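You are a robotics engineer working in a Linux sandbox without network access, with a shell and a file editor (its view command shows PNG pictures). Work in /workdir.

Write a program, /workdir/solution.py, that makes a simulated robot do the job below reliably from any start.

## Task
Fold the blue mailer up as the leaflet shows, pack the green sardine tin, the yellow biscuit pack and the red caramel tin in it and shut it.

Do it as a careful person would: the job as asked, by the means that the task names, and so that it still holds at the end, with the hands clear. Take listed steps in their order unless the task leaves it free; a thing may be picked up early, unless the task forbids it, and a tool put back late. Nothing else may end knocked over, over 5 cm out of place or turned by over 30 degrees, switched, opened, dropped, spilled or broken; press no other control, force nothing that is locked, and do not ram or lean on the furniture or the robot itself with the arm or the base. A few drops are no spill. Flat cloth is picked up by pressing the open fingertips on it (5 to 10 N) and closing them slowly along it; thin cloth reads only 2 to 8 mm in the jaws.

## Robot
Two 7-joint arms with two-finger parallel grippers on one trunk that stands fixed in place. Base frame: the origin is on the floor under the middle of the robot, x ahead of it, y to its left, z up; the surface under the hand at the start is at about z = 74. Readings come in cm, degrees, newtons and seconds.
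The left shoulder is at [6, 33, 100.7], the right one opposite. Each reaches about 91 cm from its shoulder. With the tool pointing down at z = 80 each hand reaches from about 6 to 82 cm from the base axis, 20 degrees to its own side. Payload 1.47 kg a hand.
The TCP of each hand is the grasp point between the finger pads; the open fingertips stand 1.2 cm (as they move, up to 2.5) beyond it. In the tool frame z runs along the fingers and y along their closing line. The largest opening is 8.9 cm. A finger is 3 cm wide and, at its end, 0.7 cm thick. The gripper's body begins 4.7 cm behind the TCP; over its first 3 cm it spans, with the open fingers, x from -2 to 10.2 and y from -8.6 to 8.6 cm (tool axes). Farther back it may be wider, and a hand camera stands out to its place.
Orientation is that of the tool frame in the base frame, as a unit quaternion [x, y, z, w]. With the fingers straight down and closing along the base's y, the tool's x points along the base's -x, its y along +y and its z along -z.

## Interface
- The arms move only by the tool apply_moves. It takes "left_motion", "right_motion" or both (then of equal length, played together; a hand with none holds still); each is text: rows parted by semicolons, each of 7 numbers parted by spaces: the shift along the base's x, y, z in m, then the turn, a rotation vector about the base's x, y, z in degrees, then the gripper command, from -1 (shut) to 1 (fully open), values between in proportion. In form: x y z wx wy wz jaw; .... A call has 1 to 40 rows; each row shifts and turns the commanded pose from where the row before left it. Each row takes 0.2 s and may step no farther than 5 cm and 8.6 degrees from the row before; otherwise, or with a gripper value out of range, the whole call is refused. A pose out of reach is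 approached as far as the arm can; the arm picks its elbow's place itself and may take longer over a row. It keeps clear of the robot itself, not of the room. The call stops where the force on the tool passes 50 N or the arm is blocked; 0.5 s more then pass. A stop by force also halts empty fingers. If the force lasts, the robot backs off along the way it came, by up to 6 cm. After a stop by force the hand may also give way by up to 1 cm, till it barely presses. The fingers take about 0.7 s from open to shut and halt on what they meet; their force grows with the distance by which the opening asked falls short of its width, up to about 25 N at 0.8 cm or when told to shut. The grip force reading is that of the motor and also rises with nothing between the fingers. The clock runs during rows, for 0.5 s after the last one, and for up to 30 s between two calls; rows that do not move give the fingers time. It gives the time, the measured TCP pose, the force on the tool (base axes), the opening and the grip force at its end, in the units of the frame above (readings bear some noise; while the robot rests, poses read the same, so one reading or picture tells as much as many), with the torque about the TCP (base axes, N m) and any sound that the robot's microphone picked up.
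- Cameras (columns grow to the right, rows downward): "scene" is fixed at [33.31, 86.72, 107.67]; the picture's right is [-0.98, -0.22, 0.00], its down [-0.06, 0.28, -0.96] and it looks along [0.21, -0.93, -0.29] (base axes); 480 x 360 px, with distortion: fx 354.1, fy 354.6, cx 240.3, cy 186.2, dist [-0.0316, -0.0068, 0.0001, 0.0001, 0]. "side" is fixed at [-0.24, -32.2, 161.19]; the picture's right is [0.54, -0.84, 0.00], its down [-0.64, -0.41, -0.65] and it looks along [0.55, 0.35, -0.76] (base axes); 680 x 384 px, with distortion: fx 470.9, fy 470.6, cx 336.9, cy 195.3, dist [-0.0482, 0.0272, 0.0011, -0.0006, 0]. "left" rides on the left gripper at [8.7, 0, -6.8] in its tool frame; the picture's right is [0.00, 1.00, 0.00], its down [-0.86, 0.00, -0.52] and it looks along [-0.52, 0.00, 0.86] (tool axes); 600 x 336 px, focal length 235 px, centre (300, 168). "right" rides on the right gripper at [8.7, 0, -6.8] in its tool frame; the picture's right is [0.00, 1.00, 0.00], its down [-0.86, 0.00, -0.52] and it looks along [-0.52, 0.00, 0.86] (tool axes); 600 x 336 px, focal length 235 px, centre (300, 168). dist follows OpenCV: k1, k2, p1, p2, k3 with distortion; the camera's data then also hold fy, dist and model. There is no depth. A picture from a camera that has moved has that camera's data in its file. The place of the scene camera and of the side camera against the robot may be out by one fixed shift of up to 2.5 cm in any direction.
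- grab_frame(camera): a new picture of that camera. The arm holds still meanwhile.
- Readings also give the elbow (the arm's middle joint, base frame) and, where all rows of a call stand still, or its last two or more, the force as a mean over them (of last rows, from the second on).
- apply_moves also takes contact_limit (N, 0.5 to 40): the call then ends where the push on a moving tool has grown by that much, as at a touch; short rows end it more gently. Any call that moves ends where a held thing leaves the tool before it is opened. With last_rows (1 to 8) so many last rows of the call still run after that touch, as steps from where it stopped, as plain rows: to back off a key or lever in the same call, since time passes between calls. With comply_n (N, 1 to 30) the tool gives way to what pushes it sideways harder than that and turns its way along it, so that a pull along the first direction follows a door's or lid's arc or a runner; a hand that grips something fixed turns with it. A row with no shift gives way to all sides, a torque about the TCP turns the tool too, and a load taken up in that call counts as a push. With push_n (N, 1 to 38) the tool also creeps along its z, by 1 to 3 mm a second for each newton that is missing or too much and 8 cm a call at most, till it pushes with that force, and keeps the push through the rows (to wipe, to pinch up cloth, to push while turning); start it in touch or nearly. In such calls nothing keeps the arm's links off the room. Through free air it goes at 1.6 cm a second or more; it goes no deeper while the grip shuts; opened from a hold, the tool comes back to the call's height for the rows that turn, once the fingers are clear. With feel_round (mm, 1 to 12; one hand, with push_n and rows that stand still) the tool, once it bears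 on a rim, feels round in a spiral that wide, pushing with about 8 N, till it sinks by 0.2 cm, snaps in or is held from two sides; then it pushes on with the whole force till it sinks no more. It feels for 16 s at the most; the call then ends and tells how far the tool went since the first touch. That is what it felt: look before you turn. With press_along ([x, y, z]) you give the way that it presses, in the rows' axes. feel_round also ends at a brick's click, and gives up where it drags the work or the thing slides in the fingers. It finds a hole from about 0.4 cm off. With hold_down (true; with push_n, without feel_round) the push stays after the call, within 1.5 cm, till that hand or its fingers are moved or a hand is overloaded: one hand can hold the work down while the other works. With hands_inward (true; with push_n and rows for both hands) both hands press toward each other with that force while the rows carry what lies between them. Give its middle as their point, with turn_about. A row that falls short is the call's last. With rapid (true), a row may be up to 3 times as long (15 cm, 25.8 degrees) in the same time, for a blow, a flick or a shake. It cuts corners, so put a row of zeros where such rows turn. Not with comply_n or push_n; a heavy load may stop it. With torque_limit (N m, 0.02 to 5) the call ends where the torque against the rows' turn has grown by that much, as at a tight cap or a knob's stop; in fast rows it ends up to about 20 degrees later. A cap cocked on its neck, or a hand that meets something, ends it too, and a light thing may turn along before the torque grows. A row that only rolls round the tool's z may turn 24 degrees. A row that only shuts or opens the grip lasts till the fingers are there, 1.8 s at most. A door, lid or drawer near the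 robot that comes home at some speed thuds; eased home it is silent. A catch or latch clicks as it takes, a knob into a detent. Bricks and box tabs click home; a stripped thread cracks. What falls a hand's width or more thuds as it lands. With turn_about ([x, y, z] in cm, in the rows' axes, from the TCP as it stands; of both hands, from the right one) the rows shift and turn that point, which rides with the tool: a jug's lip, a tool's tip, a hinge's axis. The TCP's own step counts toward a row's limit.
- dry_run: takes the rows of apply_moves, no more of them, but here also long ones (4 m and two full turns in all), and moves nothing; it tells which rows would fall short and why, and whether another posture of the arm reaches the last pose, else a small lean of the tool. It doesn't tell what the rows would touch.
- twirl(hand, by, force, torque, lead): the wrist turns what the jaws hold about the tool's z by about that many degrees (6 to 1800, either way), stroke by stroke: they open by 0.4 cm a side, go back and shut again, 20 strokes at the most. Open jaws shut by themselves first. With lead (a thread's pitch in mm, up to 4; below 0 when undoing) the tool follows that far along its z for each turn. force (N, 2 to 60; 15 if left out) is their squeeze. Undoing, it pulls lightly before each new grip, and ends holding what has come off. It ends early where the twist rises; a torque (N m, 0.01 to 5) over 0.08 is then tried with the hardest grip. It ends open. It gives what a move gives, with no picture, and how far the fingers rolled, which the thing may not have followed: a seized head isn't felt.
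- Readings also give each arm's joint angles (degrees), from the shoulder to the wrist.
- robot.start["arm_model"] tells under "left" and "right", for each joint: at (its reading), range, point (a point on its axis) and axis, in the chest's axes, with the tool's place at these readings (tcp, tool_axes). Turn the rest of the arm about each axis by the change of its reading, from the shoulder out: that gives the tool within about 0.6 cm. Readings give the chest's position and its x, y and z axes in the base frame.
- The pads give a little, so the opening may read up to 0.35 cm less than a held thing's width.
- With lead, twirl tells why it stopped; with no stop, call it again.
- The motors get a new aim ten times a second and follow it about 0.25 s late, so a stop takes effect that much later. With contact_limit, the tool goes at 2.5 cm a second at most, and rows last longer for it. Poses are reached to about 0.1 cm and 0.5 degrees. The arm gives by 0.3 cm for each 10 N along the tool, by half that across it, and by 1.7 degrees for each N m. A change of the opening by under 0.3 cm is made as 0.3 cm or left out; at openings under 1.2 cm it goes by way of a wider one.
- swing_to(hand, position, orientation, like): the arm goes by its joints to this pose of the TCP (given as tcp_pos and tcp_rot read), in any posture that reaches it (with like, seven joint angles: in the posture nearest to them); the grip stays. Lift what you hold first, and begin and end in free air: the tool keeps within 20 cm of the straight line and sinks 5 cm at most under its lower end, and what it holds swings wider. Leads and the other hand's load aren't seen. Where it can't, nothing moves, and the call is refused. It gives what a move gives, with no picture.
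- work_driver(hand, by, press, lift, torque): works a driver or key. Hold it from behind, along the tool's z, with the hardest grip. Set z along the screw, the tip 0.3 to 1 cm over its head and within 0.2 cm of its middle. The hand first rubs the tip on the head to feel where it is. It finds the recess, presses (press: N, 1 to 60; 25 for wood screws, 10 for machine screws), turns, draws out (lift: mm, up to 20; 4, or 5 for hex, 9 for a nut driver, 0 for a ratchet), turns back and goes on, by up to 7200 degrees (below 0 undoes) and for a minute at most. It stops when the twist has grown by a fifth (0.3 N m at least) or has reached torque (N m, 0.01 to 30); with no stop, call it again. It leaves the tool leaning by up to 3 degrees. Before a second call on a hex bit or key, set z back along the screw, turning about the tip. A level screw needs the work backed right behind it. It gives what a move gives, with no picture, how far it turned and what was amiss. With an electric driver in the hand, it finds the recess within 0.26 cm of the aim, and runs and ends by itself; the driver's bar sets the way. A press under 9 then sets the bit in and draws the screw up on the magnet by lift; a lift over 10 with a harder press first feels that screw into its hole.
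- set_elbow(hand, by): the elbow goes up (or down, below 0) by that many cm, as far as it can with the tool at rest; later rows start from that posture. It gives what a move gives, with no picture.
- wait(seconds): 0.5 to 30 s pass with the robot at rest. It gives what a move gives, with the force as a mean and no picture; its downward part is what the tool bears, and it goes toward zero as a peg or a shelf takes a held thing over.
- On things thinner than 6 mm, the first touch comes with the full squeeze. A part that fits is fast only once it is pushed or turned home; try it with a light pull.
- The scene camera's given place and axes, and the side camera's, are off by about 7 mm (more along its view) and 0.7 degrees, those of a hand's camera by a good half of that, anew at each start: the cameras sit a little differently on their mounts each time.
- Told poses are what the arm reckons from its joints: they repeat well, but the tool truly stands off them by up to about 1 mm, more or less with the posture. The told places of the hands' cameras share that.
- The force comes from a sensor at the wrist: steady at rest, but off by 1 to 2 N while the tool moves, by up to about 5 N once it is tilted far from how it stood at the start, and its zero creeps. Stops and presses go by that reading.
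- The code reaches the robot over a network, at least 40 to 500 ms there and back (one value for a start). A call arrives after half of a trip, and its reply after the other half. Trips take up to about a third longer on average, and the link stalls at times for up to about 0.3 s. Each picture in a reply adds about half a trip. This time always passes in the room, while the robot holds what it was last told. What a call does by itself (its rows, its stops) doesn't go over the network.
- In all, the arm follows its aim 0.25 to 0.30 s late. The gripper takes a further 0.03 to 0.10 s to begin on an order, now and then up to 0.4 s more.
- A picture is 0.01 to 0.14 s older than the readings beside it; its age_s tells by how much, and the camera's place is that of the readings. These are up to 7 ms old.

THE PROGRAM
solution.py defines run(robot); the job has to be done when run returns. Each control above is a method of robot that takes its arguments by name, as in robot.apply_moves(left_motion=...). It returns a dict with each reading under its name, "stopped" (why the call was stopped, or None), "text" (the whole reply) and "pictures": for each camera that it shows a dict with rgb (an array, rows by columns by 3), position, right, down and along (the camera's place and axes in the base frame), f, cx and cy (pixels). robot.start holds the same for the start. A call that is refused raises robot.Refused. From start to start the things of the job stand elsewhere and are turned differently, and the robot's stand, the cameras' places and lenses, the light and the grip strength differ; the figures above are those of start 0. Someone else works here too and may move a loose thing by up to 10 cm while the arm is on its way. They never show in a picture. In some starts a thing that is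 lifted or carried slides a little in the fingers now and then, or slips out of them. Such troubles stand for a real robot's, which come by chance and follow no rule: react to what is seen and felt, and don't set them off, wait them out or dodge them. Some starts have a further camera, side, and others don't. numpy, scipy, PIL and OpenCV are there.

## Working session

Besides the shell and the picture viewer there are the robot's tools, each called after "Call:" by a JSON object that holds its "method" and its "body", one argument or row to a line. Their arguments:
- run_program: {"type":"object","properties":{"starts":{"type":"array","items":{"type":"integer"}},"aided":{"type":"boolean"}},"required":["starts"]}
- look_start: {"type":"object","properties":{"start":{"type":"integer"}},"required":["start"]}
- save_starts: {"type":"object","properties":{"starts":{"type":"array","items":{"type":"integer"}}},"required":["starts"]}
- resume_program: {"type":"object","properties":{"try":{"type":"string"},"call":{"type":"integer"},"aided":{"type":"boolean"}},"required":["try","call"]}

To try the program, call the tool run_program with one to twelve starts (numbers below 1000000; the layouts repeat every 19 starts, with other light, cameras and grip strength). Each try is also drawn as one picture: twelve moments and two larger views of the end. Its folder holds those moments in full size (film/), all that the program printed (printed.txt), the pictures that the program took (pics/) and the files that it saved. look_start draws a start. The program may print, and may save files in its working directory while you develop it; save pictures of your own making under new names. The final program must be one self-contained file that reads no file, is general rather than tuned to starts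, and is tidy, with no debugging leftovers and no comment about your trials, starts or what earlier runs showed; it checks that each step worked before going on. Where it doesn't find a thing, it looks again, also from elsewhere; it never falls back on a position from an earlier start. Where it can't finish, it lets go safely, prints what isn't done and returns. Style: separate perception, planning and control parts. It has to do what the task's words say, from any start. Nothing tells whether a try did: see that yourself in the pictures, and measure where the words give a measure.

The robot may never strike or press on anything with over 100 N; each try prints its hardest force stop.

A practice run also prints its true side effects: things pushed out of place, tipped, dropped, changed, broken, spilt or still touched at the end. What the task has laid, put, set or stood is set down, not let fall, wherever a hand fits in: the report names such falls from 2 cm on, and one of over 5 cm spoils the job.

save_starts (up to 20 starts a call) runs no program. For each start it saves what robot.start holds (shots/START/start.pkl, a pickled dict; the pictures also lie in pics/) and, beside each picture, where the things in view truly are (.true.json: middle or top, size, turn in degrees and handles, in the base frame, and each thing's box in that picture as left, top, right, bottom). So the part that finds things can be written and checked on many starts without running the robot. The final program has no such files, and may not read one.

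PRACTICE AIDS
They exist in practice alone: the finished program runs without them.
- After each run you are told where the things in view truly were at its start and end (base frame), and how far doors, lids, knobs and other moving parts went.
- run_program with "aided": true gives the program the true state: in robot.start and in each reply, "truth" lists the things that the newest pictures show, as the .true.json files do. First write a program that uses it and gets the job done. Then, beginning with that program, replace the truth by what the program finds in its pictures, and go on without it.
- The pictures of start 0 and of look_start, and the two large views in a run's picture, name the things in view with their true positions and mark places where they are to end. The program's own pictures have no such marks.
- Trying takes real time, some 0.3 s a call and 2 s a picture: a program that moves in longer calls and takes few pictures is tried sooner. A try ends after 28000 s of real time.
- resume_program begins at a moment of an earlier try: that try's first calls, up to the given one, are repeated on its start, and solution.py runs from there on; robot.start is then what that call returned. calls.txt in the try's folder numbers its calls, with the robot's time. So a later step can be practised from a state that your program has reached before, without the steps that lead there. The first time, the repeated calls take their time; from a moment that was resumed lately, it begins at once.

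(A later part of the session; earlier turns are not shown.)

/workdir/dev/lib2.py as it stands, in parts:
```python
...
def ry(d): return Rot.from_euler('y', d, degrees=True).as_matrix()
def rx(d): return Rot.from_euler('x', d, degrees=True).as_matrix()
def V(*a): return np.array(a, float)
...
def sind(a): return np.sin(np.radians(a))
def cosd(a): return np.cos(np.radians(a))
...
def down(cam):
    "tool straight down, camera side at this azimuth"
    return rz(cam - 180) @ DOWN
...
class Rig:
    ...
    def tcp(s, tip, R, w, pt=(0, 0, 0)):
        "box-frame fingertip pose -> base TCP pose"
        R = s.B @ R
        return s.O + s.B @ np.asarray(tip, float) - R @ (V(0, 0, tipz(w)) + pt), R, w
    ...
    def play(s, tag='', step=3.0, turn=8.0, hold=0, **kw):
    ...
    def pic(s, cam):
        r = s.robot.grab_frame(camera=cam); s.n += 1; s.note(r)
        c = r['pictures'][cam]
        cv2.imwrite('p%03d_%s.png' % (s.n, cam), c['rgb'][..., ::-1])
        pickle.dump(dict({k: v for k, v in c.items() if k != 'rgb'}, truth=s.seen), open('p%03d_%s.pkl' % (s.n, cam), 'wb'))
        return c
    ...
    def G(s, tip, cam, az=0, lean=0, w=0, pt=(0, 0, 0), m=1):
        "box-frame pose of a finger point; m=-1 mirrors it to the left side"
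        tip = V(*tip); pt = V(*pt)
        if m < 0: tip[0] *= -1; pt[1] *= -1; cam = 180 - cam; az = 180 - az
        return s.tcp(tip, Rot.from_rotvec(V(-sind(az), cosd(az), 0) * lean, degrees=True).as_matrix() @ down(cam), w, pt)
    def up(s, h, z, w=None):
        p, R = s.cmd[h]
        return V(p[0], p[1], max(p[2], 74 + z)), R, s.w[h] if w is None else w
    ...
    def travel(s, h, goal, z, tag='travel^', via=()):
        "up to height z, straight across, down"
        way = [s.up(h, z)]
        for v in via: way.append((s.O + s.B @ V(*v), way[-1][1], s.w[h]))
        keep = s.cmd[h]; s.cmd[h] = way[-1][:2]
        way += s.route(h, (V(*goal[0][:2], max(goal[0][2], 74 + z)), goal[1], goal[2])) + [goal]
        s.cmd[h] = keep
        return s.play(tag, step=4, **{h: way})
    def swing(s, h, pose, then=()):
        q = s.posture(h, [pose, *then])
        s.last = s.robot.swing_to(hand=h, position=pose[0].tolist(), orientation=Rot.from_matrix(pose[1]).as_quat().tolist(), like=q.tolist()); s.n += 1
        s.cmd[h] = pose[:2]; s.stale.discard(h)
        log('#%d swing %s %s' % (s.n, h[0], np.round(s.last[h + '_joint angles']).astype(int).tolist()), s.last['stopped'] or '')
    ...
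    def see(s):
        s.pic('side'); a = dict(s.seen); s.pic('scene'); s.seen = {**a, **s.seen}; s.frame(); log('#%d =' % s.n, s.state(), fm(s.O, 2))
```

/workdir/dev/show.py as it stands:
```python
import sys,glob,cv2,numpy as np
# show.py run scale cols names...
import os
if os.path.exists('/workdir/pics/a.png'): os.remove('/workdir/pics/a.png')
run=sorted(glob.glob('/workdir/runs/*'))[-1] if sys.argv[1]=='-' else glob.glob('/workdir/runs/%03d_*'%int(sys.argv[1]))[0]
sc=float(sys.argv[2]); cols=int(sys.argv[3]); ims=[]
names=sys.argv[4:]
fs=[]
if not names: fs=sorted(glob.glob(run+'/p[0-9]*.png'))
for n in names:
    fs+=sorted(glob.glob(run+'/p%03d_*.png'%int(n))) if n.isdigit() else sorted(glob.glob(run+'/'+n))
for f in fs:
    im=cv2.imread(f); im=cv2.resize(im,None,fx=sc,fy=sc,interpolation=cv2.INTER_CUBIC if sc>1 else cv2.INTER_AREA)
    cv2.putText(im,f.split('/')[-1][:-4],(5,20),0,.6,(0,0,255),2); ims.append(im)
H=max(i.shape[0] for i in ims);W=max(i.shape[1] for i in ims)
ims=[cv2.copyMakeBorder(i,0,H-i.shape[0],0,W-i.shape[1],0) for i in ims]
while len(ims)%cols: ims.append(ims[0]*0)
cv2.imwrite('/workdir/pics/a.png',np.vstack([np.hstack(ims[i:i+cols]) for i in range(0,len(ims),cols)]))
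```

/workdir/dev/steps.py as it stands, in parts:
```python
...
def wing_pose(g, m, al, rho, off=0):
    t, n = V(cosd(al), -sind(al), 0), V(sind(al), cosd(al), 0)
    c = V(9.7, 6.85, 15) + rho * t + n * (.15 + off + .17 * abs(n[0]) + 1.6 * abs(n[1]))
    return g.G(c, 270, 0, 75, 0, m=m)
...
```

View /workdir/pics/leaf2.png

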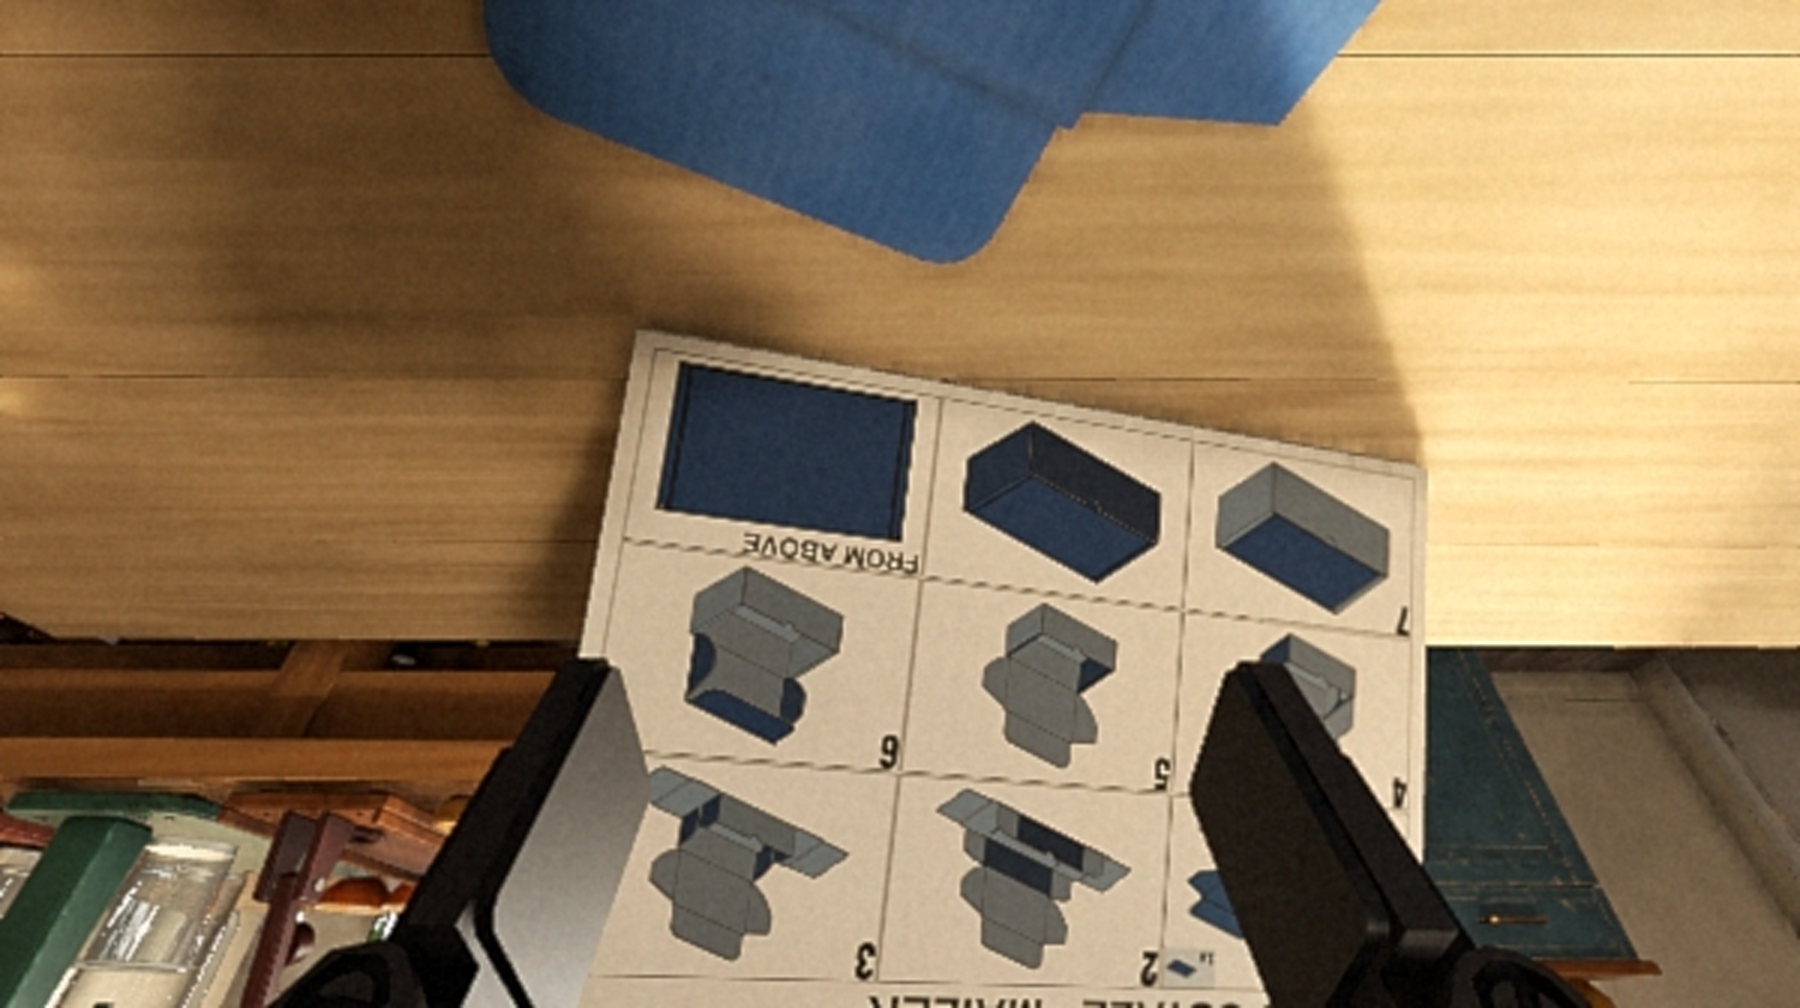

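```bash
cd /workdir; ls runs | tail -20; ls runs/049*; ls runs/049*/film; cat runs/049*/log.txt | cut -c1-260 | tail -50; cat dev/topdown.py; ls pics
```

```text
031_start7
032_start7
033_start7
034_start7
035_start7
036_start7
037_start7
038_start7
039_start7
040_start7
041_start7
042_start7
043_start7
044_start7
045_start7
046_start7
047_start7
048_start7
049_start7
050_start7
calls.txt
film
film.png
log.txt
p227_side.pkl
p227_side.png
p228_scene.pkl
p228_scene.png
p233_side.pkl
p233_side.png
p234_scene.pkl
p234_scene.png
p253_side.pkl
p253_side.png
p254_scene.pkl
p254_scene.png
p255_left.pkl
p255_left.png
pics
printed.txt
solution.py
00_448s.png
01_448s.png
02_464s.png
03_464s.png
04_473s.png
05_473s.png
06_499s.png
07_499s.png
08_511s.png
09_511s.png
10_511s.png
11_511s.png
#228 = F=90 B=88 lfe=85 rfe=90 lbe=78 lo=21 lt=1 li=22 ro=90 rt=80 ri=100 lw=4 box=(45.3,27.4,74.1) y-105 t0 (45.32,27.38,74.00)
#230 hold t=468 r:(10.5,.1,4.1) e(.06,.06,.13) f(3.3,.0,2.5) l:f(1,-1,14) | F=91 B=88 lfe=85 rfe=90 lbe=78 lo=21 lt=1 li=22 ro=90 rt=79 ri=101 lw=4 
#231 bear t=470 r:(10.5,.1,4.1) e(.03,.05,.13) f(6.6,-.2,9.8) l:f(1,-1,14) | F=91 B=88 lfe=85 rfe=90 lbe=78 lo=21 lt=1 li=22 ro=90 rt=79 ri=101 lw=4 
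#232 up t=472 l:(-14.8,-3.2,16.3) e(.15,-.37,-.86) f(.3,-.1,-.5) r:f(3,-0,9) | F=91 B=88 lfe=85 rfe=90 lbe=79 lt=1 li=22 ro=90 rt=79 ri=101 L=-1 lw=10 box=(45.4,27.7,74.2) y-105 t0 
#234 = F=91 B=88 lfe=85 rfe=90 lbe=79 rbe=90 lt=1 li=22 ro=90 rt=79 ri=101 L=-1 lw=10 box=(45.4,27.7,74.1) y-105 t0 (45.43,27.69,74.00)
#236 swing l [-16, 6, -7, 113, 1, 61, 142] 
#238 behind t=482 l:(-25.0,.0,7.1) e(-.02,.04,.08) f(.0,.2,-.2) r:f(3,-0,10) | F=91 B=88 rfe=90 rbe=90 lo=22 lt=1 li=22 ro=90 rt=79 ri=101 L=-1 lw=10 
#239 sweep t=486 l:(-11.5,.0,9.4) e(-.02,.03,.04) f(-.2,.1,1.2) r:f(2,-0,9) | F=89 lfe=89 rfe=90 lbe=89 rbe=90 lo=88 lt=9 li=41 ro=90 rt=79 ri=101 lw=10 
#240 fold t=488 l:(-8.8,.0,6.8) e(-.03,.02,.09) f(-.6,-.1,1.1) r:f(4,-1,10) | F=89 lfe=90 rfe=90 lbe=90 rbe=90 lo=90 lt=16 li=75 ro=90 rt=79 ri=101 lw=10 
#241 roll t=490 l:(-8.6,-.0,5.3) e(.02,-.02,.05) f(-.1,.2,.9) r:f(4,-1,10) | F=89 lfe=89 rfe=90 lbe=89 rbe=90 lo=85 lt=14 li=106 ro=90 rt=79 ri=101 lw=10 
#242 roll t=492 l:(-9.5,.1,4.2) e(-.04,.06,.09) f(-.9,.9,1.8) r:f(3,-1,10) | B=87 lfe=90 rfe=90 lbe=90 rbe=90 lo=90 lt=12 li=135 ro=90 rt=79 ri=101 lw=10 
#243 roll t=493 l:(-10.0,.1,3.7) e(.11,.06,.32) f(2.9,-.8,8.3) r:f(3,-0,10) | B=87 lfe=90 rfe=90 lbe=90 rbe=90 lo=90 lt=30 li=132 ro=90 rt=79 ri=101 lw=10 
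#244 down t=495 l:(-10.2,.0,1.6) e(.19,.01,.47) f(-.5,.6,.0) r:f(1,-0,10) | F=89 B=87 lfe=90 rfe=90 lbe=90 rbe=90 lo=90 lt=47 li=125 ro=90 rt=79 ri=101 box=(45.4,27.8,74.2) y-104 t0 ['stopped in row 5 (left hand): the held thing left the tool; the commanded po
#245 snug t=497 l:(-10.5,-.0,1.6) e(-.20,-.02,.04) f(-3.8,.0,-.5) r:f(2,-0,11) | F=89 B=87 lfe=90 rfe=90 lbe=90 rbe=90 lo=90 lt=54 li=123 ro=90 rt=79 ri=101 
#246 press t=499 l:(-10.5,.2,1.1) e(-.23,.21,.45) f(-2.6,-1.0,5.5) r:f(2,-0,10) | F=89 B=87 lfe=90 rfe=90 lbe=90 rbe=90 lo=90 lt=58 li=121 ro=90 rt=79 ri=101 box=(45.4,27.7,74.1) y-105 t0 
#247 press t=500 l:(-10.5,.2,.9) e(-.23,.19,.55) f(-2.4,-2.6,9.4) r:f(2,0,10) | F=89 B=87 lfe=90 rfe=90 lbe=90 rbe=90 lo=90 lt=59 li=120 ro=90 rt=79 ri=101 
#248 press t=502 l:(-10.5,.2,.9) e(-.25,.19,.81) f(-2.6,-3.2,13.9) r:f(2,-0,10) | F=89 B=87 lfe=90 rfe=90 lbe=90 rbe=90 lo=90 lt=61 li=119 ro=90 rt=79 ri=101 
#249 press t=503 l:(-10.6,.2,.7) e(-.27,.20,.95) f(-1.6,-4.9,17.6) r:f(1,0,10) | F=89 B=87 lfe=90 rfe=90 lbe=90 rbe=90 lo=90 lt=77 li=103 ro=90 rt=79 ri=101 
#250 press t=504 l:(-10.6,.2,.7) e(-.27,.21,1.20) f(-.8,-7.1,23.3) r:f(1,0,10) | F=89 B=88 lfe=90 rfe=90 lbe=90 rbe=90 lo=90 lt=80 li=100 ro=90 rt=79 ri=101 ['heard: click, click']
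#252 up t=510 l:(-10.3,-.0,17.6) e(-.02,-.03,.01) f(.1,-.1,-.8) r:f(2,0,10) | F=89 B=89 rfe=90 rbe=90 lt=79 li=100 ro=90 rt=79 ri=101 L=-1 lw=10 box=(45.4,27.7,74.2) y-105 t0 
#254 = F=89 B=89 rfe=90 rbe=90 lt=79 li=100 ro=90 rt=79 ri=101 L=-1 lw=10 (45.43,27.74,74.00)
import pickle,numpy as np,cv2
def proj(c,P):
    d=P-np.array(c['position']); z=d@np.array(c['along']); x=d@np.array(c['right'])/z; y=d@np.array(c['down'])/z
    r2=x*x+y*y
    k=c.get('dist',[0]*5); s=1+k[0]*r2+k[1]*r2*r2
    u=c['f']*x*s+c['cx']; v=c.get('fy',c['f'])*y*s+c['cy']
    bad=(z<1)|(r2>2.2); u[bad]=-9; v[bad]=-9
    return u.astype('f4'),v.astype('f4')
S=3; xs=np.arange(110,5,-1/S); ys=np.arange(75,-55,-1/S)
X,Y=np.meshgrid(xs,ys,indexing='ij'); P=np.dstack([X,Y,X*0+74])
ims=[]
for s in range(19):
    st=pickle.load(open(f'shots/{s}/start.pkl','rb')); out=np.zeros(P.shape,'u1')
    for cam in ('side','scene'):
        c=st['pictures'][cam]; u,v=proj(c,P)
        im=cv2.remap(c['rgb'],u,v,cv2.INTER_LINEAR); ok=(u>0)&(v>0)&(u<c['rgb'].shape[1]-1)&(v<c['rgb'].shape[0]-1)
        out[ok]=im[ok]
    out=out[...,::-1].copy()
    for x in range(20,110,20): cv2.line(out,(0,int((110-x)*S)),(out.shape[1],int((110-x)*S)),(255,255,255),1); cv2.putText(out,str(x),(0,int((110-x)*S)),0,.4,(0,255,255))
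    for y in range(-40,75,20): cv2.line(out,(int((75-y)*S),0),(int((75-y)*S),out.shape[0]),(255,255,255) if y else (0,0,255),1)
    cv2.putText(out,str(s),(25,20),0,.7,(0,0,255),2); ims.append(out)
ims.append(ims[0]*0)
cv2.imwrite('pics/a.png',np.vstack([np.hstack(ims[i:i+5]) for i in range(0,20,5)]))
a.png
all_scene.png
all_side.png
blank1.png
blank2.png
leaf1.png
leaf2.png
```

View /workdir/runs/049_start7/film.png

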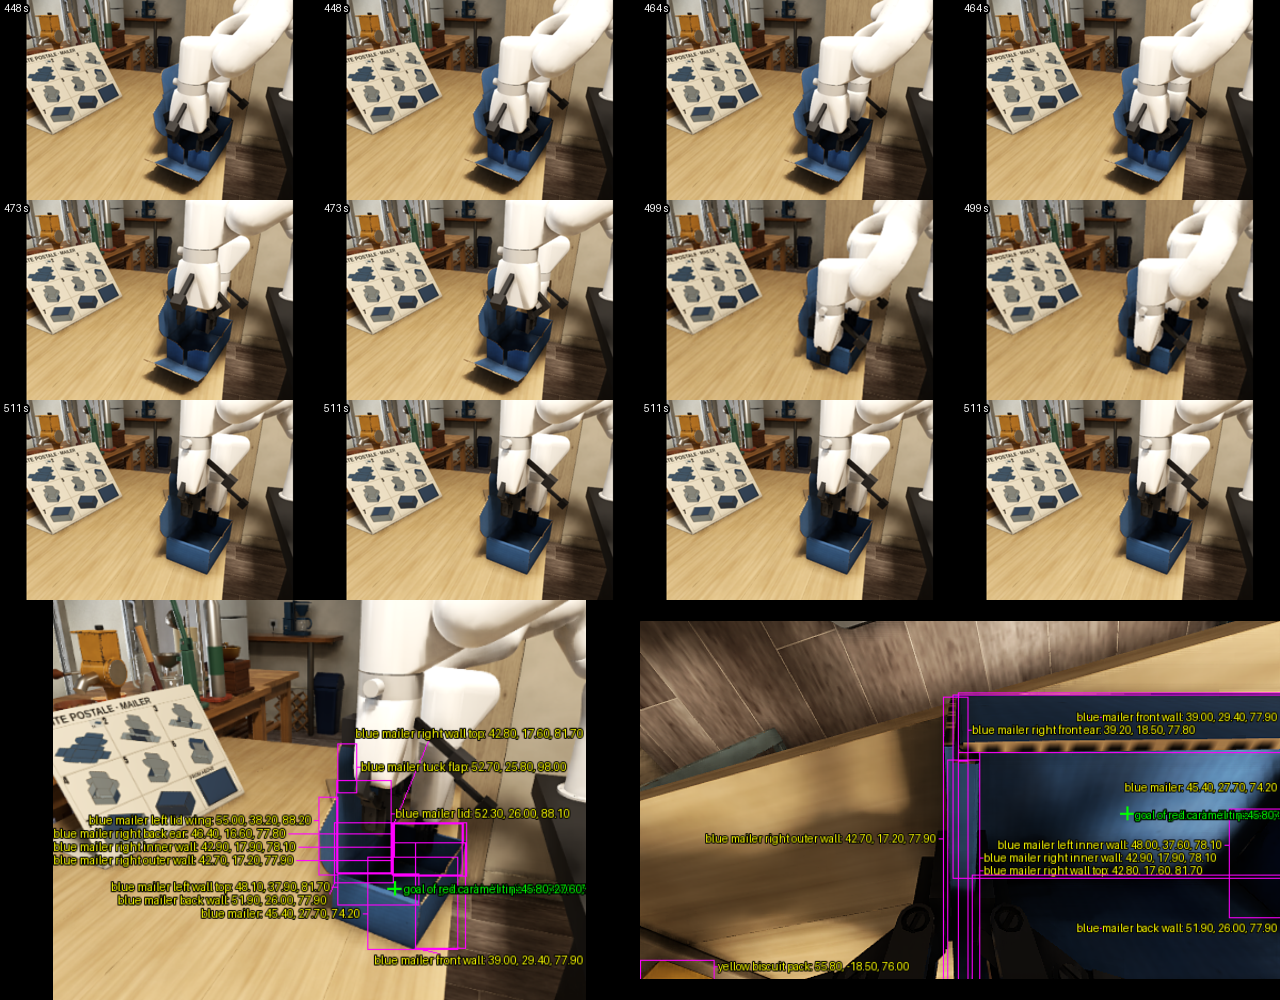

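```bash
cd /workdir; cat runs/049*/solution.py | tail -22; python3 - <<'E'
import json
d=json.load(open('shots/7/pics/000_side.true.json'))
for t in (d if isinstance(d,list) else d['things']):
    print(str(t)[:420])
E
```

```text
        if 'click' in g.last['text'] or g.last[h + '_force'][2] > 33: break
    else: raise Halt

def press_ears(g, h, m, n=15):
    at = lambda th, dz=0: g.G((10.9, 6.65 - 3.2 * sind(th) + 7.15 * cosd(th) - .33 - 3.25, .15 + 7.0 * sind(th) + 3.2 * cosd(th) + dz), 0, w=6.5, m=m)
    g.go(h, at(72, 1.2), 12, 'go^')
    g.play('touch', contact_limit=3, step=.3, **{h: g.shift(h, (0, 0, -2))})
    g.play('drag', step=.4, **{h: [at(th, -.25) for th in range(72, 91, 3)]})
    bear(g, h, n)
def let_go(g, h, z=12):
    g.play('open^', hold=2, **{h: g.shift(h, (0, 0, 0), 4)})
    g.play('up', **{h: g.up(h, z)})
def main(robot):
    g = Rig(robot, 226); g.see()
    g.play('loosen^', hold=2, right=g.G((10.47, 0, 1.2), 270, w=1.8))
    g.play('hold', hold=3, right=[g.G((10.47, 0, 4), 270, w=1.8), g.G((10.47, 0, 4), 270, w=0)]); bear(g, 'right')
    g.play('up', left=[g.shift('left', (0, 0, 1)), g.shift('left', (-4, -3, 10))])
    g.see()
    g.go('left', g.G((25, 0, 18), 270, m=-1), 18, 'go^')
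    roll_side(g, 'left', -1)
    let_go(g, 'left', 20)
    g.see(); g.pic('left')
{'name': 'blue mailer', 'centre': [53.8, 21.2, 74.1], 'size': [21.6, 13.3, 0.3], 'yaw': -96.0, 'tilt': 0, 'foot_top_z': [74.0, 74.3], 'box': [319, 212, 380, 262]}
{'name': 'green sardine tin', 'centre': [47.0, -22.1, 76.0], 'size': [10.2, 5.6, 2.0], 'yaw': -68.0, 'tilt': 0, 'foot_top_z': [75.0, 77.0], 'box': [389, 157, 405, 175]}
{'name': 'blue mailer inside', 'top': [54.2, 21.2, 74.3], 'size': [17.2, 10.6], 'yaw': -96.0}
{'name': 'yellow biscuit pack', 'centre': [55.8, -18.5, 76.0], 'size': [11.0, 5.0, 2.0], 'yaw': -68.0, 'tilt': 0, 'foot_top_z': [75.0, 77.0], 'box': [364, 158, 381, 178]}
{'name': 'red caramel tin', 'centre': [64.4, -15.0, 76.0], 'size': [5.5, 5.5, 2.0], 'yaw': -68.0, 'tilt': 0, 'foot_top_z': [75.0, 77.0], 'box': [342, 163, 356, 174]}
{'name': 'blue mailer front wall', 'centre': [43.5, 22.4, 74.1], 'moves': 'turns', 'axis': [0.11, 0.99, 0.0], 'pivot': [47.2, 22.0, 74.1], 'now': 0.0, 'shut_open': [90.0, 0.0], 'box': [358, 222, 400, 269]}
{'name': 'blue mailer right front ear', 'centre': [42.2, 8.9, 74.1], 'handles': [[42.3, 6.4, 74.1]], 'moves': 'turns', 'axis': [-0.99, 0.11, 0.0], 'pivot': [42.3, 11.9, 74.1], 'now': -0.0, 'shut_open': [90.0, 0.0], 'box': [381, 212, 402, 227]}
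{'name': 'goods board', 'centre': [56.2, -18.3, 74.5], 'size': [15.0, 30.0, 1.0], 'yaw': -68.0, 'tilt': 0, 'foot_top_z': [74.0, 75.0], 'box': [332, 158, 412, 184]}
{'name': 'blue mailer right outer wall', 'centre': [52.3, 6.7, 74.1], 'moves': 'turns', 'axis': [-0.99, 0.11, 0.0], 'pivot': [52.7, 10.5, 74.1], 'now': 0.0, 'shut_open': [90.0, 0.0], 'box': [344, 200, 387, 221]}
{'name': 'blue mailer right wall top', 'centre': [51.8, 2.7, 74.1], 'moves': 'turns', 'axis': [-0.99, 0.11, 0.0], 'pivot': [51.9, 3.0, 74.1], 'now': 0.0, 'shut_open': [90.0, 0.0], 'box': [353, 199, 386, 209]}
{'name': 'blue mailer right inner wall', 'centre': [51.4, -1.3, 74.1], 'handles': [[51.1, -4.3, 74.1]], 'moves': 'turns', 'axis': [-0.99, 0.11, 0.0], 'pivot': [51.8, 2.3, 74.1], 'now': 0.0, 'shut_open': [90.0, 0.0], 'box': [354, 189, 392, 208]}
{'name': 'blue mailer left front ear', 'centre': [45.1, 35.8, 74.1], 'handles': [[45.7, 38.1, 74.1]], 'moves': 'turns', 'axis': [0.99, -0.11, 0.0], 'pivot': [44.5, 32.8, 74.1], 'now': -0.0, 'shut_open': [90.0, 0.0], 'box': [352, 262, 379, 280]}
{'name': 'blue mailer back wall', 'centre': [64.2, 20.1, 74.1], 'moves': 'turns', 'axis': [-0.11, -0.99, 0.0], 'pivot': [60.4, 20.5, 74.1], 'now': -0.0, 'shut_open': [90.0, 0.0], 'box': [298, 208, 344, 250]}
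{'name': 'blue mailer right back ear', 'centre': [62.6, 6.7, 74.1], 'handles': [[61.9, 4.3, 74.1]], 'moves': 'turns', 'axis': [-0.99, 0.11, 0.0], 'pivot': [63.1, 9.7, 74.1], 'now': 0.0, 'shut_open': [90.0, 0.0], 'box': [325, 199, 349, 212]}
{'name': 'blue mailer left outer wall', 'centre': [55.4, 35.8, 74.1], 'moves': 'turns', 'axis': [0.99, -0.11, 0.0], 'pivot': [55.0, 32.0, 74.1], 'now': 0.0, 'shut_open': [90.0, 0.0], 'box': [308, 251, 358, 280]}
{'name': 'blue mailer left wall top', 'centre': [55.8, 39.8, 74.1], 'moves': 'turns', 'axis': [0.99, -0.11, 0.0], 'pivot': [55.8, 39.5, 74.1], 'now': 0.0, 'shut_open': [90.0, 0.0], 'box': [308, 266, 348, 280]}
```

```bash
cd /workdir; ./X <<'E'
def main(robot):
    g = Rig(robot, 254); g.see()
    h, m = 'left', -1
    g.w['right'] = 0
    g.play('clear^', left=[g.up(h, 18), g.G((20, -8, 18), 270, w=0, m=m)])
    arc = [wing_pose(g, m, al, np.interp(al, (0, 80, 150), (5, 4.5, 5.4))) for al in np.linspace(0, 180, 19)]
    g.swing(h, g.G((24, -2, 16), 270, 0, 75, m=m), arc)
    g.play('in', left=[g.G((22, 11, 15), 270, 0, 75, m=m), wing_pose(g, m, 0, 5, 2.5)])
    for i in range(0, 19, 3): g.play('wing', step=1.2, left=arc[i:i+3])
    g.see()
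    g.play('out', step=1.5, **{h: arc[-2:8:-2] + [wing_pose(g, m, 90, 4.5, 10)]})
    g.see()
E
```

```text
(no output)
```

Call:
{"method": "resume_program", "body": {
  "try": "049_start7",
  "call": 254,
  "aided": true
}}

```text
start 7: the program ran to its end; ended at 519 s after 5 calls; force stops 0; side effects: gift mailer right side is still touched; gift mailer right inner is still touched; picture: runs/051_start7/film.png
truly, at the start (base frame, cm): blue mailer middle [53.8, 21.2, 74.1], turned -96.0 degrees; green sardine tin middle [47.0, -22.1, 76.0], turned -68.0 degrees; blue mailer inside top [54.2, 21.2, 74.3], turned -96.0 degrees; yellow biscuit pack middle [55.8, -18.5, 76.0], turned -68.0 degrees; red caramel tin middle [64.4, -15.0, 76.0], turned -68.0 degrees; blue mailer front wall middle [43.5, 22.4, 74.1], turned to 0.0 degrees (shut 90.0, open 0.0); blue mailer right front ear middle [42.2, 8.9, 74.1], turned to -0.0 degrees (shut 90.0, open 0.0); goods board middle [56.2, -18.3, 74.5], turned -68.0 degrees; blue mailer right outer wall middle [52.3, 6.7, 74.1], turned to 0.0 degrees (shut 90.0, open 0.0); blue mailer right wall top middle [51.8, 2.7, 74.1], turned to 0.0 degrees (shut 90.0, open 0.0); blue mailer right inner wall middle [51.4, -1.3, 74.1], turned to 0.0 degrees (shut 90.0, open 0.0); blue mailer left front ear middle [45.1, 35.8, 74.1], turned to -0.0 degrees (shut 90.0, open 0.0); blue mailer back wall middle [64.2, 20.1, 74.1], turned to -0.0 degrees (shut 90.0, open 0.0); blue mailer right back ear middle [62.6, 6.7, 74.1], turned to 0.0 degrees (shut 90.0, open 0.0); blue mailer left outer wall middle [55.4, 35.8, 74.1], turned to 0.0 degrees (shut 90.0, open 0.0); blue mailer left wall top middle [55.8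, 39.8, 74.1], turned to 0.0 degrees (shut 90.0, open 0.0)
truly, at the end (base frame, cm): blue mailer middle [45.4, 27.8, 74.2], turned -105.0 degrees; blue mailer inside top [45.8, 27.7, 74.3], turned -105.0 degrees; yellow biscuit pack middle [55.8, -18.5, 76.0], turned -68.0 degrees; blue mailer right wall top middle [42.8, 17.6, 81.7], turned to 79.2 degrees (shut 90.0, open 0.0); blue mailer right inner wall middle [42.9, 17.9, 78.1], turned to 101.0 degrees (shut 90.0, open 0.0); blue mailer right outer wall middle [42.7, 17.2, 77.9], turned to 89.8 degrees (shut 90.0, open 0.0); blue mailer right back ear middle [46.4, 16.6, 77.8], turned to 89.6 degrees (shut 90.0, open 0.0); blue mailer right front ear middle [39.2, 18.5, 77.8], turned to 89.6 degrees (shut 90.0, open 0.0); blue mailer right lid wing middle [49.1, 13.8, 88.2], turned to 0.0 degrees (shut 90.0, open 0.0); blue mailer back wall middle [51.9, 26.1, 77.9], turned to 89.0 degrees (shut 90.0, open 0.0); blue mailer front wall middle [38.9, 29.4, 77.9], turned to 89.3 degrees (shut 90.0, open 0.0); blue mailer left lid wing middle [54.9, 38.2, 88.3], turned to 9.7 degrees (shut 90.0, open 0.0); blue mailer lid middle [52.2, 26.0, 88.2], turned to -1.3 degrees (shut 90.0, open 0.0); blue mailer left wall top middle [48.1, 37.9, 81.8], turned to 79.2 degrees (shut 90.0, open 0.0); blue mailer left back ear middle [51.6, 37.0, 77.9], turned to 89.6 degrees (shut 90.0, open 0.0); blue mailer left outer wall middle [48.1, 38.3, 78.0], turned to 89.7 degrees (shut 90.0, open 0.0)
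truly, parts that move: blue mailer front wall turns from 90 (shut) to 0 (open) degrees: 0 at the start, 0 to 89.3 on the way, 89.3 at the end; blue mailer right front ear turns from 90 (shut) to 0 (open) degrees: -0 at the start, -0 to 89.6 on the way, 89.6 at the end; blue mailer right outer wall turns from 90 (shut) to 0 (open) degrees: 0 at the start, 0 to 89.8 on the way, 89.8 at the end; blue mailer right wall top turns from 90 (shut) to 0 (open) degrees: 0 at the start, 0 to 79.2 on the way, 79.2 at the end; blue mailer right inner wall turns from 90 (shut) to 0 (open) degrees: 0 at the start, 0 to 101 on the way, 101 at the end; blue mailer left front ear turns from 90 (shut) to 0 (open) degrees: -0 at the start, -0 to -0 on the way, -0 at the end; blue mailer back wall turns from 90 (shut) to 0 (open) degrees: -0 at the start, -0 to 89 on the way, 89 at the end; blue mailer right back ear turns from 90 (shut) to 0 (open) degrees: 0 at the start, 0 to 89.6 on the way, 89.6 at the end
```

```bash
cd /workdir; ./L 260
```

```text
#256 = F=89 B=89 rfe=90 rbe=90 lt=79 li=100 ro=90 rt=79 ri=101 L=-1 lw=10 box=(45.4,27.7,74.2) y-105 t0 (45.43,27.74,74.00)
#258 swing l [-42, 62, -4, 52, 44, 131, 127] 
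#259 in t=518 l:(-23.0,4.3,15.5) e(-8.28,-6.76,.50) f(.8,-.2,-.3) r:f(1,-1,9) | F=89 B=89 rfe=90 lbe=90 rbe=90 lo=90 lt=79 ro=90 rt=79 ri=101 L=-1 lw=10 box=(45.4,27.8,74.2) y-105 t0 ['left hand out of reach, approached as far as the arm can: row 3 (row 3: the
HALT
```

```bash
cd /workdir; cat >> dev/steps.py <<'E'

def wing_pose(g, m, al, rho=5.4, off=0, z=13.4, dz=0):
    "closed fingertips against the wing's outer face"
    t, n = V(m * cosd(al), -sind(al), 0), V(m * sind(al), cosd(al), 0)
    R = rx(np.interp(al, (20, 130), (0, 32))) @ ry(m * 12) @ down(270)
    c = V(m * 9.7, 6.85, z + dz) + rho * t + n * (.15 + off + 1.6 * abs(n @ R[:, 0]) + .65 * abs(n @ R[:, 1]))
    return g.tcp(c, R, 0)
def fold_wing(g, h, m, top=170, dbg=False):
    arc = [wing_pose(g, m, al, np.interp(al, (0, 60, 150), (5.2, 4.6, 5.0))) for al in np.linspace(0, top, 19)]
    hover = wing_pose(g, m, 0, 6.5, 2.5, dz=9)
    g.travel(h, hover, 20, via=[(m * 20, 0, 23)])
    g.play('in', **{h: wing_pose(g, m, 0, 5.2, 2.5)})
    for i in range(0, 19, 3) if dbg else (): g.play('wing', step=1.2, **{h: arc[i:i + 3]})
    if not dbg: g.play('wing', step=1.2, **{h: arc})
    g.play('out', step=1.5, **{h: arc[-2:9:-2] + [wing_pose(g, m, 85, 4.5, 2), wing_pose(g, m, 70, 4.5, 8, dz=6)]})
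E
./X <<'E'
def main(robot):
    g = Rig(robot, 254); g.see()
    h, m = 'left', -1
    g.w['right'] = 0
    fold_wing(g, h, m, 175, True)
    g.see(); g.pic('left')
E
```

```text
(no output)
```

Call:
{"method": "resume_program", "body": {
  "try": "049_start7",
  "call": 254,
  "aided": true
}}

```text
start 7: the program ran to its end; ended at 533 s after 15 calls; force stops 0; side effects: gift mailer right side is still touched; gift mailer right inner is still touched; picture: runs/052_start7/film.png
truly, at the start (base frame, cm): blue mailer middle [53.8, 21.2, 74.1], turned -96.0 degrees; green sardine tin middle [47.0, -22.1, 76.0], turned -68.0 degrees; blue mailer inside top [54.2, 21.2, 74.3], turned -96.0 degrees; yellow biscuit pack middle [55.8, -18.5, 76.0], turned -68.0 degrees; red caramel tin middle [64.4, -15.0, 76.0], turned -68.0 degrees; blue mailer front wall middle [43.5, 22.4, 74.1], turned to 0.0 degrees (shut 90.0, open 0.0); blue mailer right front ear middle [42.2, 8.9, 74.1], turned to -0.0 degrees (shut 90.0, open 0.0); goods board middle [56.2, -18.3, 74.5], turned -68.0 degrees; blue mailer right outer wall middle [52.3, 6.7, 74.1], turned to 0.0 degrees (shut 90.0, open 0.0); blue mailer right wall top middle [51.8, 2.7, 74.1], turned to 0.0 degrees (shut 90.0, open 0.0); blue mailer right inner wall middle [51.4, -1.3, 74.1], turned to 0.0 degrees (shut 90.0, open 0.0); blue mailer left front ear middle [45.1, 35.8, 74.1], turned to -0.0 degrees (shut 90.0, open 0.0); blue mailer back wall middle [64.2, 20.1, 74.1], turned to -0.0 degrees (shut 90.0, open 0.0); blue mailer right back ear middle [62.6, 6.7, 74.1], turned to 0.0 degrees (shut 90.0, open 0.0); blue mailer left outer wall middle [55.4, 35.8, 74.1], turned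 to 0.0 degrees (shut 90.0, open 0.0); blue mailer left wall top middle [55.8, 39.8, 74.1], turned to 0.0 degrees (shut 90.0, open 0.0)
truly, at the end (base frame, cm): blue mailer middle [45.4, 27.7, 74.2], turned -105.0 degrees; blue mailer inside top [45.8, 27.6, 74.3], turned -105.0 degrees; yellow biscuit pack middle [55.8, -18.5, 76.0], turned -68.0 degrees; blue mailer right wall top middle [42.8, 17.5, 81.7], turned to 79.2 degrees (shut 90.0, open 0.0); blue mailer right inner wall middle [42.9, 17.9, 78.1], turned to 101.1 degrees (shut 90.0, open 0.0); blue mailer right outer wall middle [42.7, 17.2, 77.9], turned to 89.8 degrees (shut 90.0, open 0.0); blue mailer right back ear middle [46.4, 16.6, 77.8], turned to 89.6 degrees (shut 90.0, open 0.0); blue mailer right front ear middle [39.3, 18.5, 77.8], turned to 89.6 degrees (shut 90.0, open 0.0); blue mailer right lid wing middle [49.1, 13.8, 88.2], turned to 0.0 degrees (shut 90.0, open 0.0); blue mailer back wall middle [51.9, 26.0, 77.9], turned to 89.1 degrees (shut 90.0, open 0.0); blue mailer front wall middle [39.0, 29.4, 77.9], turned to 89.4 degrees (shut 90.0, open 0.0); blue mailer left lid wing middle [51.9, 36.1, 88.3], turned to 89.0 degrees (shut 90.0, open 0.0); blue mailer lid middle [52.2, 26.0, 88.2], turned to -1.5 degrees (shut 90.0, open 0.0); blue mailer left wall top middle [48.1, 37.9, 81.7], turned to 79.2 degrees (shut 90.0, open 0.0); blue mailer left back ear middle [51.6, 37.0, 77.8], turned to 89.6 degrees (shut 90.0, open 0.0); blue mailer tuck flap middle [52.6, 25.8, 98.0], turned to -0.0 degrees (shut 90.0, open 0.0)
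truly, parts that move: blue mailer front wall turns from 90 (shut) to 0 (open) degrees: 0 at the start, 0 to 89.4 on the way, 89.4 at the end; blue mailer right front ear turns from 90 (shut) to 0 (open) degrees: -0 at the start, -0 to 89.9 on the way, 89.6 at the end; blue mailer right outer wall turns from 90 (shut) to 0 (open) degrees: 0 at the start, 0 to 90.3 on the way, 89.8 at the end; blue mailer right wall top turns from 90 (shut) to 0 (open) degrees: 0 at the start, 0 to 79.2 on the way, 79.2 at the end; blue mailer right inner wall turns from 90 (shut) to 0 (open) degrees: 0 at the start, 0 to 101.1 on the way, 101.1 at the end; blue mailer left front ear turns from 90 (shut) to 0 (open) degrees: -0 at the start, -0 to -0 on the way, -0 at the end; blue mailer back wall turns from 90 (shut) to 0 (open) degrees: -0 at the start, -0 to 90.9 on the way, 89.1 at the end; blue mailer right back ear turns from 90 (shut) to 0 (open) degrees: 0 at the start, 0 to 89.9 on the way, 89.6 at the end
```

```bash
cd /workdir; ./L 260; python3 dev/show.py - 1 2
```

```text
#256 = F=89 B=89 rfe=90 rbe=90 lt=79 li=100 ro=90 rt=79 ri=101 L=-1 lw=10 box=(45.4,27.7,74.2) y-105 t0 (45.43,27.74,74.00)
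#258 in t=516 l:(-14.8,11.1,13.5) e(.07,.04,.09) f(.5,.0,-.1) r:f(1,0,9) | F=89 B=89 rfe=90 lbe=90 rbe=90 lo=90 lt=79 ro=90 rt=79 ri=101 L=-1 lw=10 
#259 wing t=518 l:(-15.0,7.0,13.5) e(.01,.03,.07) f(.6,.5,-.3) r:f(1,0,9) | F=89 B=89 rfe=90 lbe=90 rbe=90 lo=90 lt=79 ro=90 rt=79 ri=101 L=1 lw=16 box=(45.4,27.8,74.2) y-104 t0 
#260 wing t=520 l:(-14.1,4.5,13.5) e(-.03,.07,.07) f(-1.5,.6,.7) r:f(2,0,10) | F=89 B=91 rfe=90 lbe=90 rbe=90 lo=90 lt=79 li=100 ro=90 rt=79 ri=101 lw=39 box=(45.3,27.8,74.2) y-104 t0 
#261 wing t=522 l:(-11.8,2.6,13.4) e(-.02,.07,.03) f(-1.5,.6,.3) r:f(2,1,10) | F=89 B=91 rfe=90 lbe=90 rbe=90 lo=90 lt=79 li=100 ro=90 rt=79 ri=101 lw=78 
#262 wing t=523 l:(-9.4,1.9,13.5) e(-.02,.04,.14) f(-1.7,.4,.0) r:f(4,0,11) | B=91 rfe=90 lbe=90 rbe=90 lo=90 lt=79 li=100 ro=90 rt=79 ri=101 L=3 lw=108 box=(45.3,27.8,74.3) y-104 t1 
#263 wing t=524 l:(-7.2,2.3,13.4) e(.00,-.02,.01) f(-1.5,-1.0,.0) r:f(3,-1,10) | B=91 rfe=90 lbe=90 rbe=90 lo=90 lt=79 li=100 ro=90 rt=79 ri=101 lw=135 box=(45.4,27.7,74.4) y-105 t1 
#264 wing t=526 l:(-5.3,4.1,13.5) e(-.03,.03,.05) f(-.6,-1.1,-.6) r:f(2,-1,9) | rfe=90 lbe=90 rbe=90 lo=90 lt=79 li=100 ro=90 rt=79 ri=101 L=-3 lw=160 box=(45.5,27.7,74.3) y-105 t1 
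#265 wing t=527 l:(-4.8,4.9,13.5) e(.04,.01,.06) f(-.4,-1.0,-.3) r:f(3,1,11) | B=89 rfe=90 lbe=90 rbe=90 lt=79 li=100 ro=90 rt=79 ri=101 L=-3 lw=168 
#266 out t=531 l:(-19.9,5.9,19.4) e(.03,.08,.02) f(.3,-.0,-.8) r:f(1,0,9) | F=89 B=89 rfe=90 lbe=90 rbe=90 lt=79 ro=90 rt=79 ri=101 L=-2 lw=89 box=(45.5,27.7,74.2) y-105 t0 
#268 = F=89 B=89 rfe=90 lbe=90 rbe=90 lt=79 ro=90 rt=79 ri=101 L=-2 lw=89 box=(45.4,27.7,74.2) y-105 t0 (45.43,27.72,74.00)
```

View /workdir/pics/a.png

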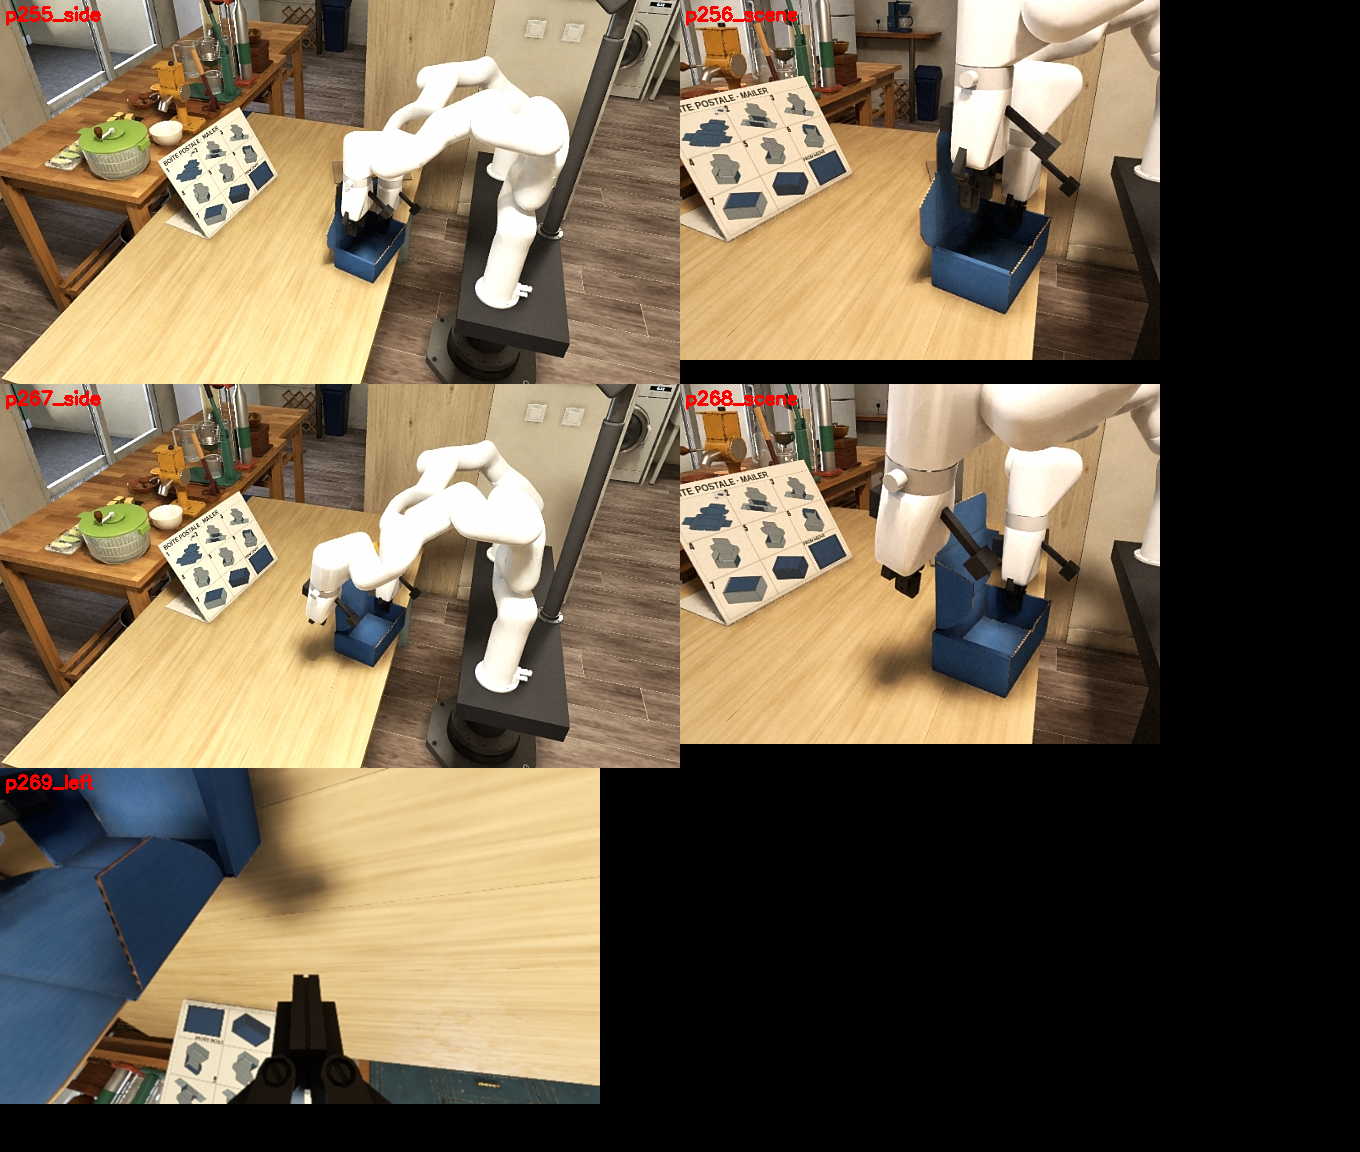

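```bash
cd /workdir; python3 - <<'E'
import json,glob,numpy as np,pickle
for s in range(19):
    T={}
    for f in glob.glob(f'shots/{s}/pics/*.true.json'):
        d=json.load(open(f))
        for t in (d if isinstance(d,list) else d['things']): T[t['name']]=t
    o=''
    for n in ('blue mailer','goods board','green sardine tin','yellow biscuit pack','red caramel tin'):
        t=T.get(n); o+=' %s(%3.0f,%3.0f,%4.0f)'%(n[:2],*t['centre'][:2],t['yaw']) if t else ' %s( --- )'%n[:2]
    sz=[T[n]['size'] for n in ('blue mailer','green sardine tin','yellow biscuit pack','red caramel tin') if n in T]
    others=[n for n in T if not n.startswith(('blue','goods','green s','yellow b','red c'))]
    print(s,o,hash(str(sz))%1000,others, list(pickle.load(open(f'shots/{s}/start.pkl','rb'))['pictures']) if s==0 else '')
E
python3 dev/topdown.py
```

```text
0  bl( 38, 15,-113) go( 53,-31,  23) gr( 56,-40,  23) ye( 53,-31,  23) re( 49,-23,  23) 833 [] ['scene', 'right', 'left', 'side']
1  bl( 34, 29, -95) go( 46,-11,  99) gr( 56,-10,  99) ye( 46,-11,  99) re( 37,-12,  99) 833 [] 
2  bl( 37, 22,-106) go( 41,-24, -79) gr( 31,-26, -79) ye( 41,-24, -79) re( 50,-22, -79) 833 [] 
3  bl( 46, 15, -42) go( 53,-29,  64) gr( 62,-34,  64) ye( 53,-30,  64) re( 45,-26,  64) 833 [] 
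4  bl( 45,  2,-125) go( 43,-37, -53) gr( 35,-43, -53) ye( 43,-37, -53) re( 50,-32, -53) 833 [] 
5  bl( 39, 23, -72) go( 47,-23,  31) gr( 52,-31,  31) ye( 47,-23,  31) re( 42,-15,  31) 833 [] 
6  bl( 45, 34,-109) go( 51,-11,-144) gr( 45, -3,-144) ye( 51,-11,-144) re( 56,-18,-144) 833 [] 
7  bl( 54, 21, -96) go( 56,-18, -68) gr( 47,-22, -68) ye( 56,-18, -68) re( 64,-15, -68) 833 [] 
8  bl( 49, 23,-125) go( 53,-28, 138) gr( 59,-21, 138) ye( 53,-28, 138) re( 47,-34, 138) 833 [] 
9  bl( 44, 11,-110) go( 58,-32, 127) gr( 65,-26, 127) ye( 58,-32, 127) re( 50,-38, 127) 833 [] 
10  bl( 42, 24,-114) go( --- ) gr( 36,-12, 176) ye( 35,-22, 176) re( 35,-31, 176) 833 [] 
11  bl( 44, 18,-114) go( 46,-28,-140) gr( 39,-20,-140) ye( 45,-28,-140) re( 51,-35,-140) 833 [] 
12  bl( 50, 25, -59) go( 50,-18,  -6) gr( 49,-28,  -6) ye( 50,-18,  -6) re( 51, -9,  -6) 833 [] 
13  bl( 40, 16, -86) go( 46,-31, 120) gr( 55,-26, 120) ye( 47,-31, 120) re( 39,-35, 120) 833 [] 
14  bl( 42, 27,-110) go( 46,-18,-101) gr( 36,-16,-101) ye( 45,-18,-101) re( 55,-20,-101) 833 [] 
15  bl( 42, 24, -64) go( 42,-16,-103) gr( 32,-13,-103) ye( 41,-16,-103) re( 50,-18,-103) 833 [] 
16  bl( 40, 12,-122) go( 54,-37, 114) gr( 63,-33, 114) ye( 54,-37, 114) re( 46,-41, 114) 833 [] 
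17  bl( 52, 27,-112) go( 47,-18,-113) gr( 38,-14,-113) ye( 46,-18,-113) re( 55,-22,-113) 833 [] 
18  bl( 43, 20,-117) go( --- ) gr( 42, -8,-135) ye( 48,-15,-135) re( 55,-22,-135) 833 [] 
```

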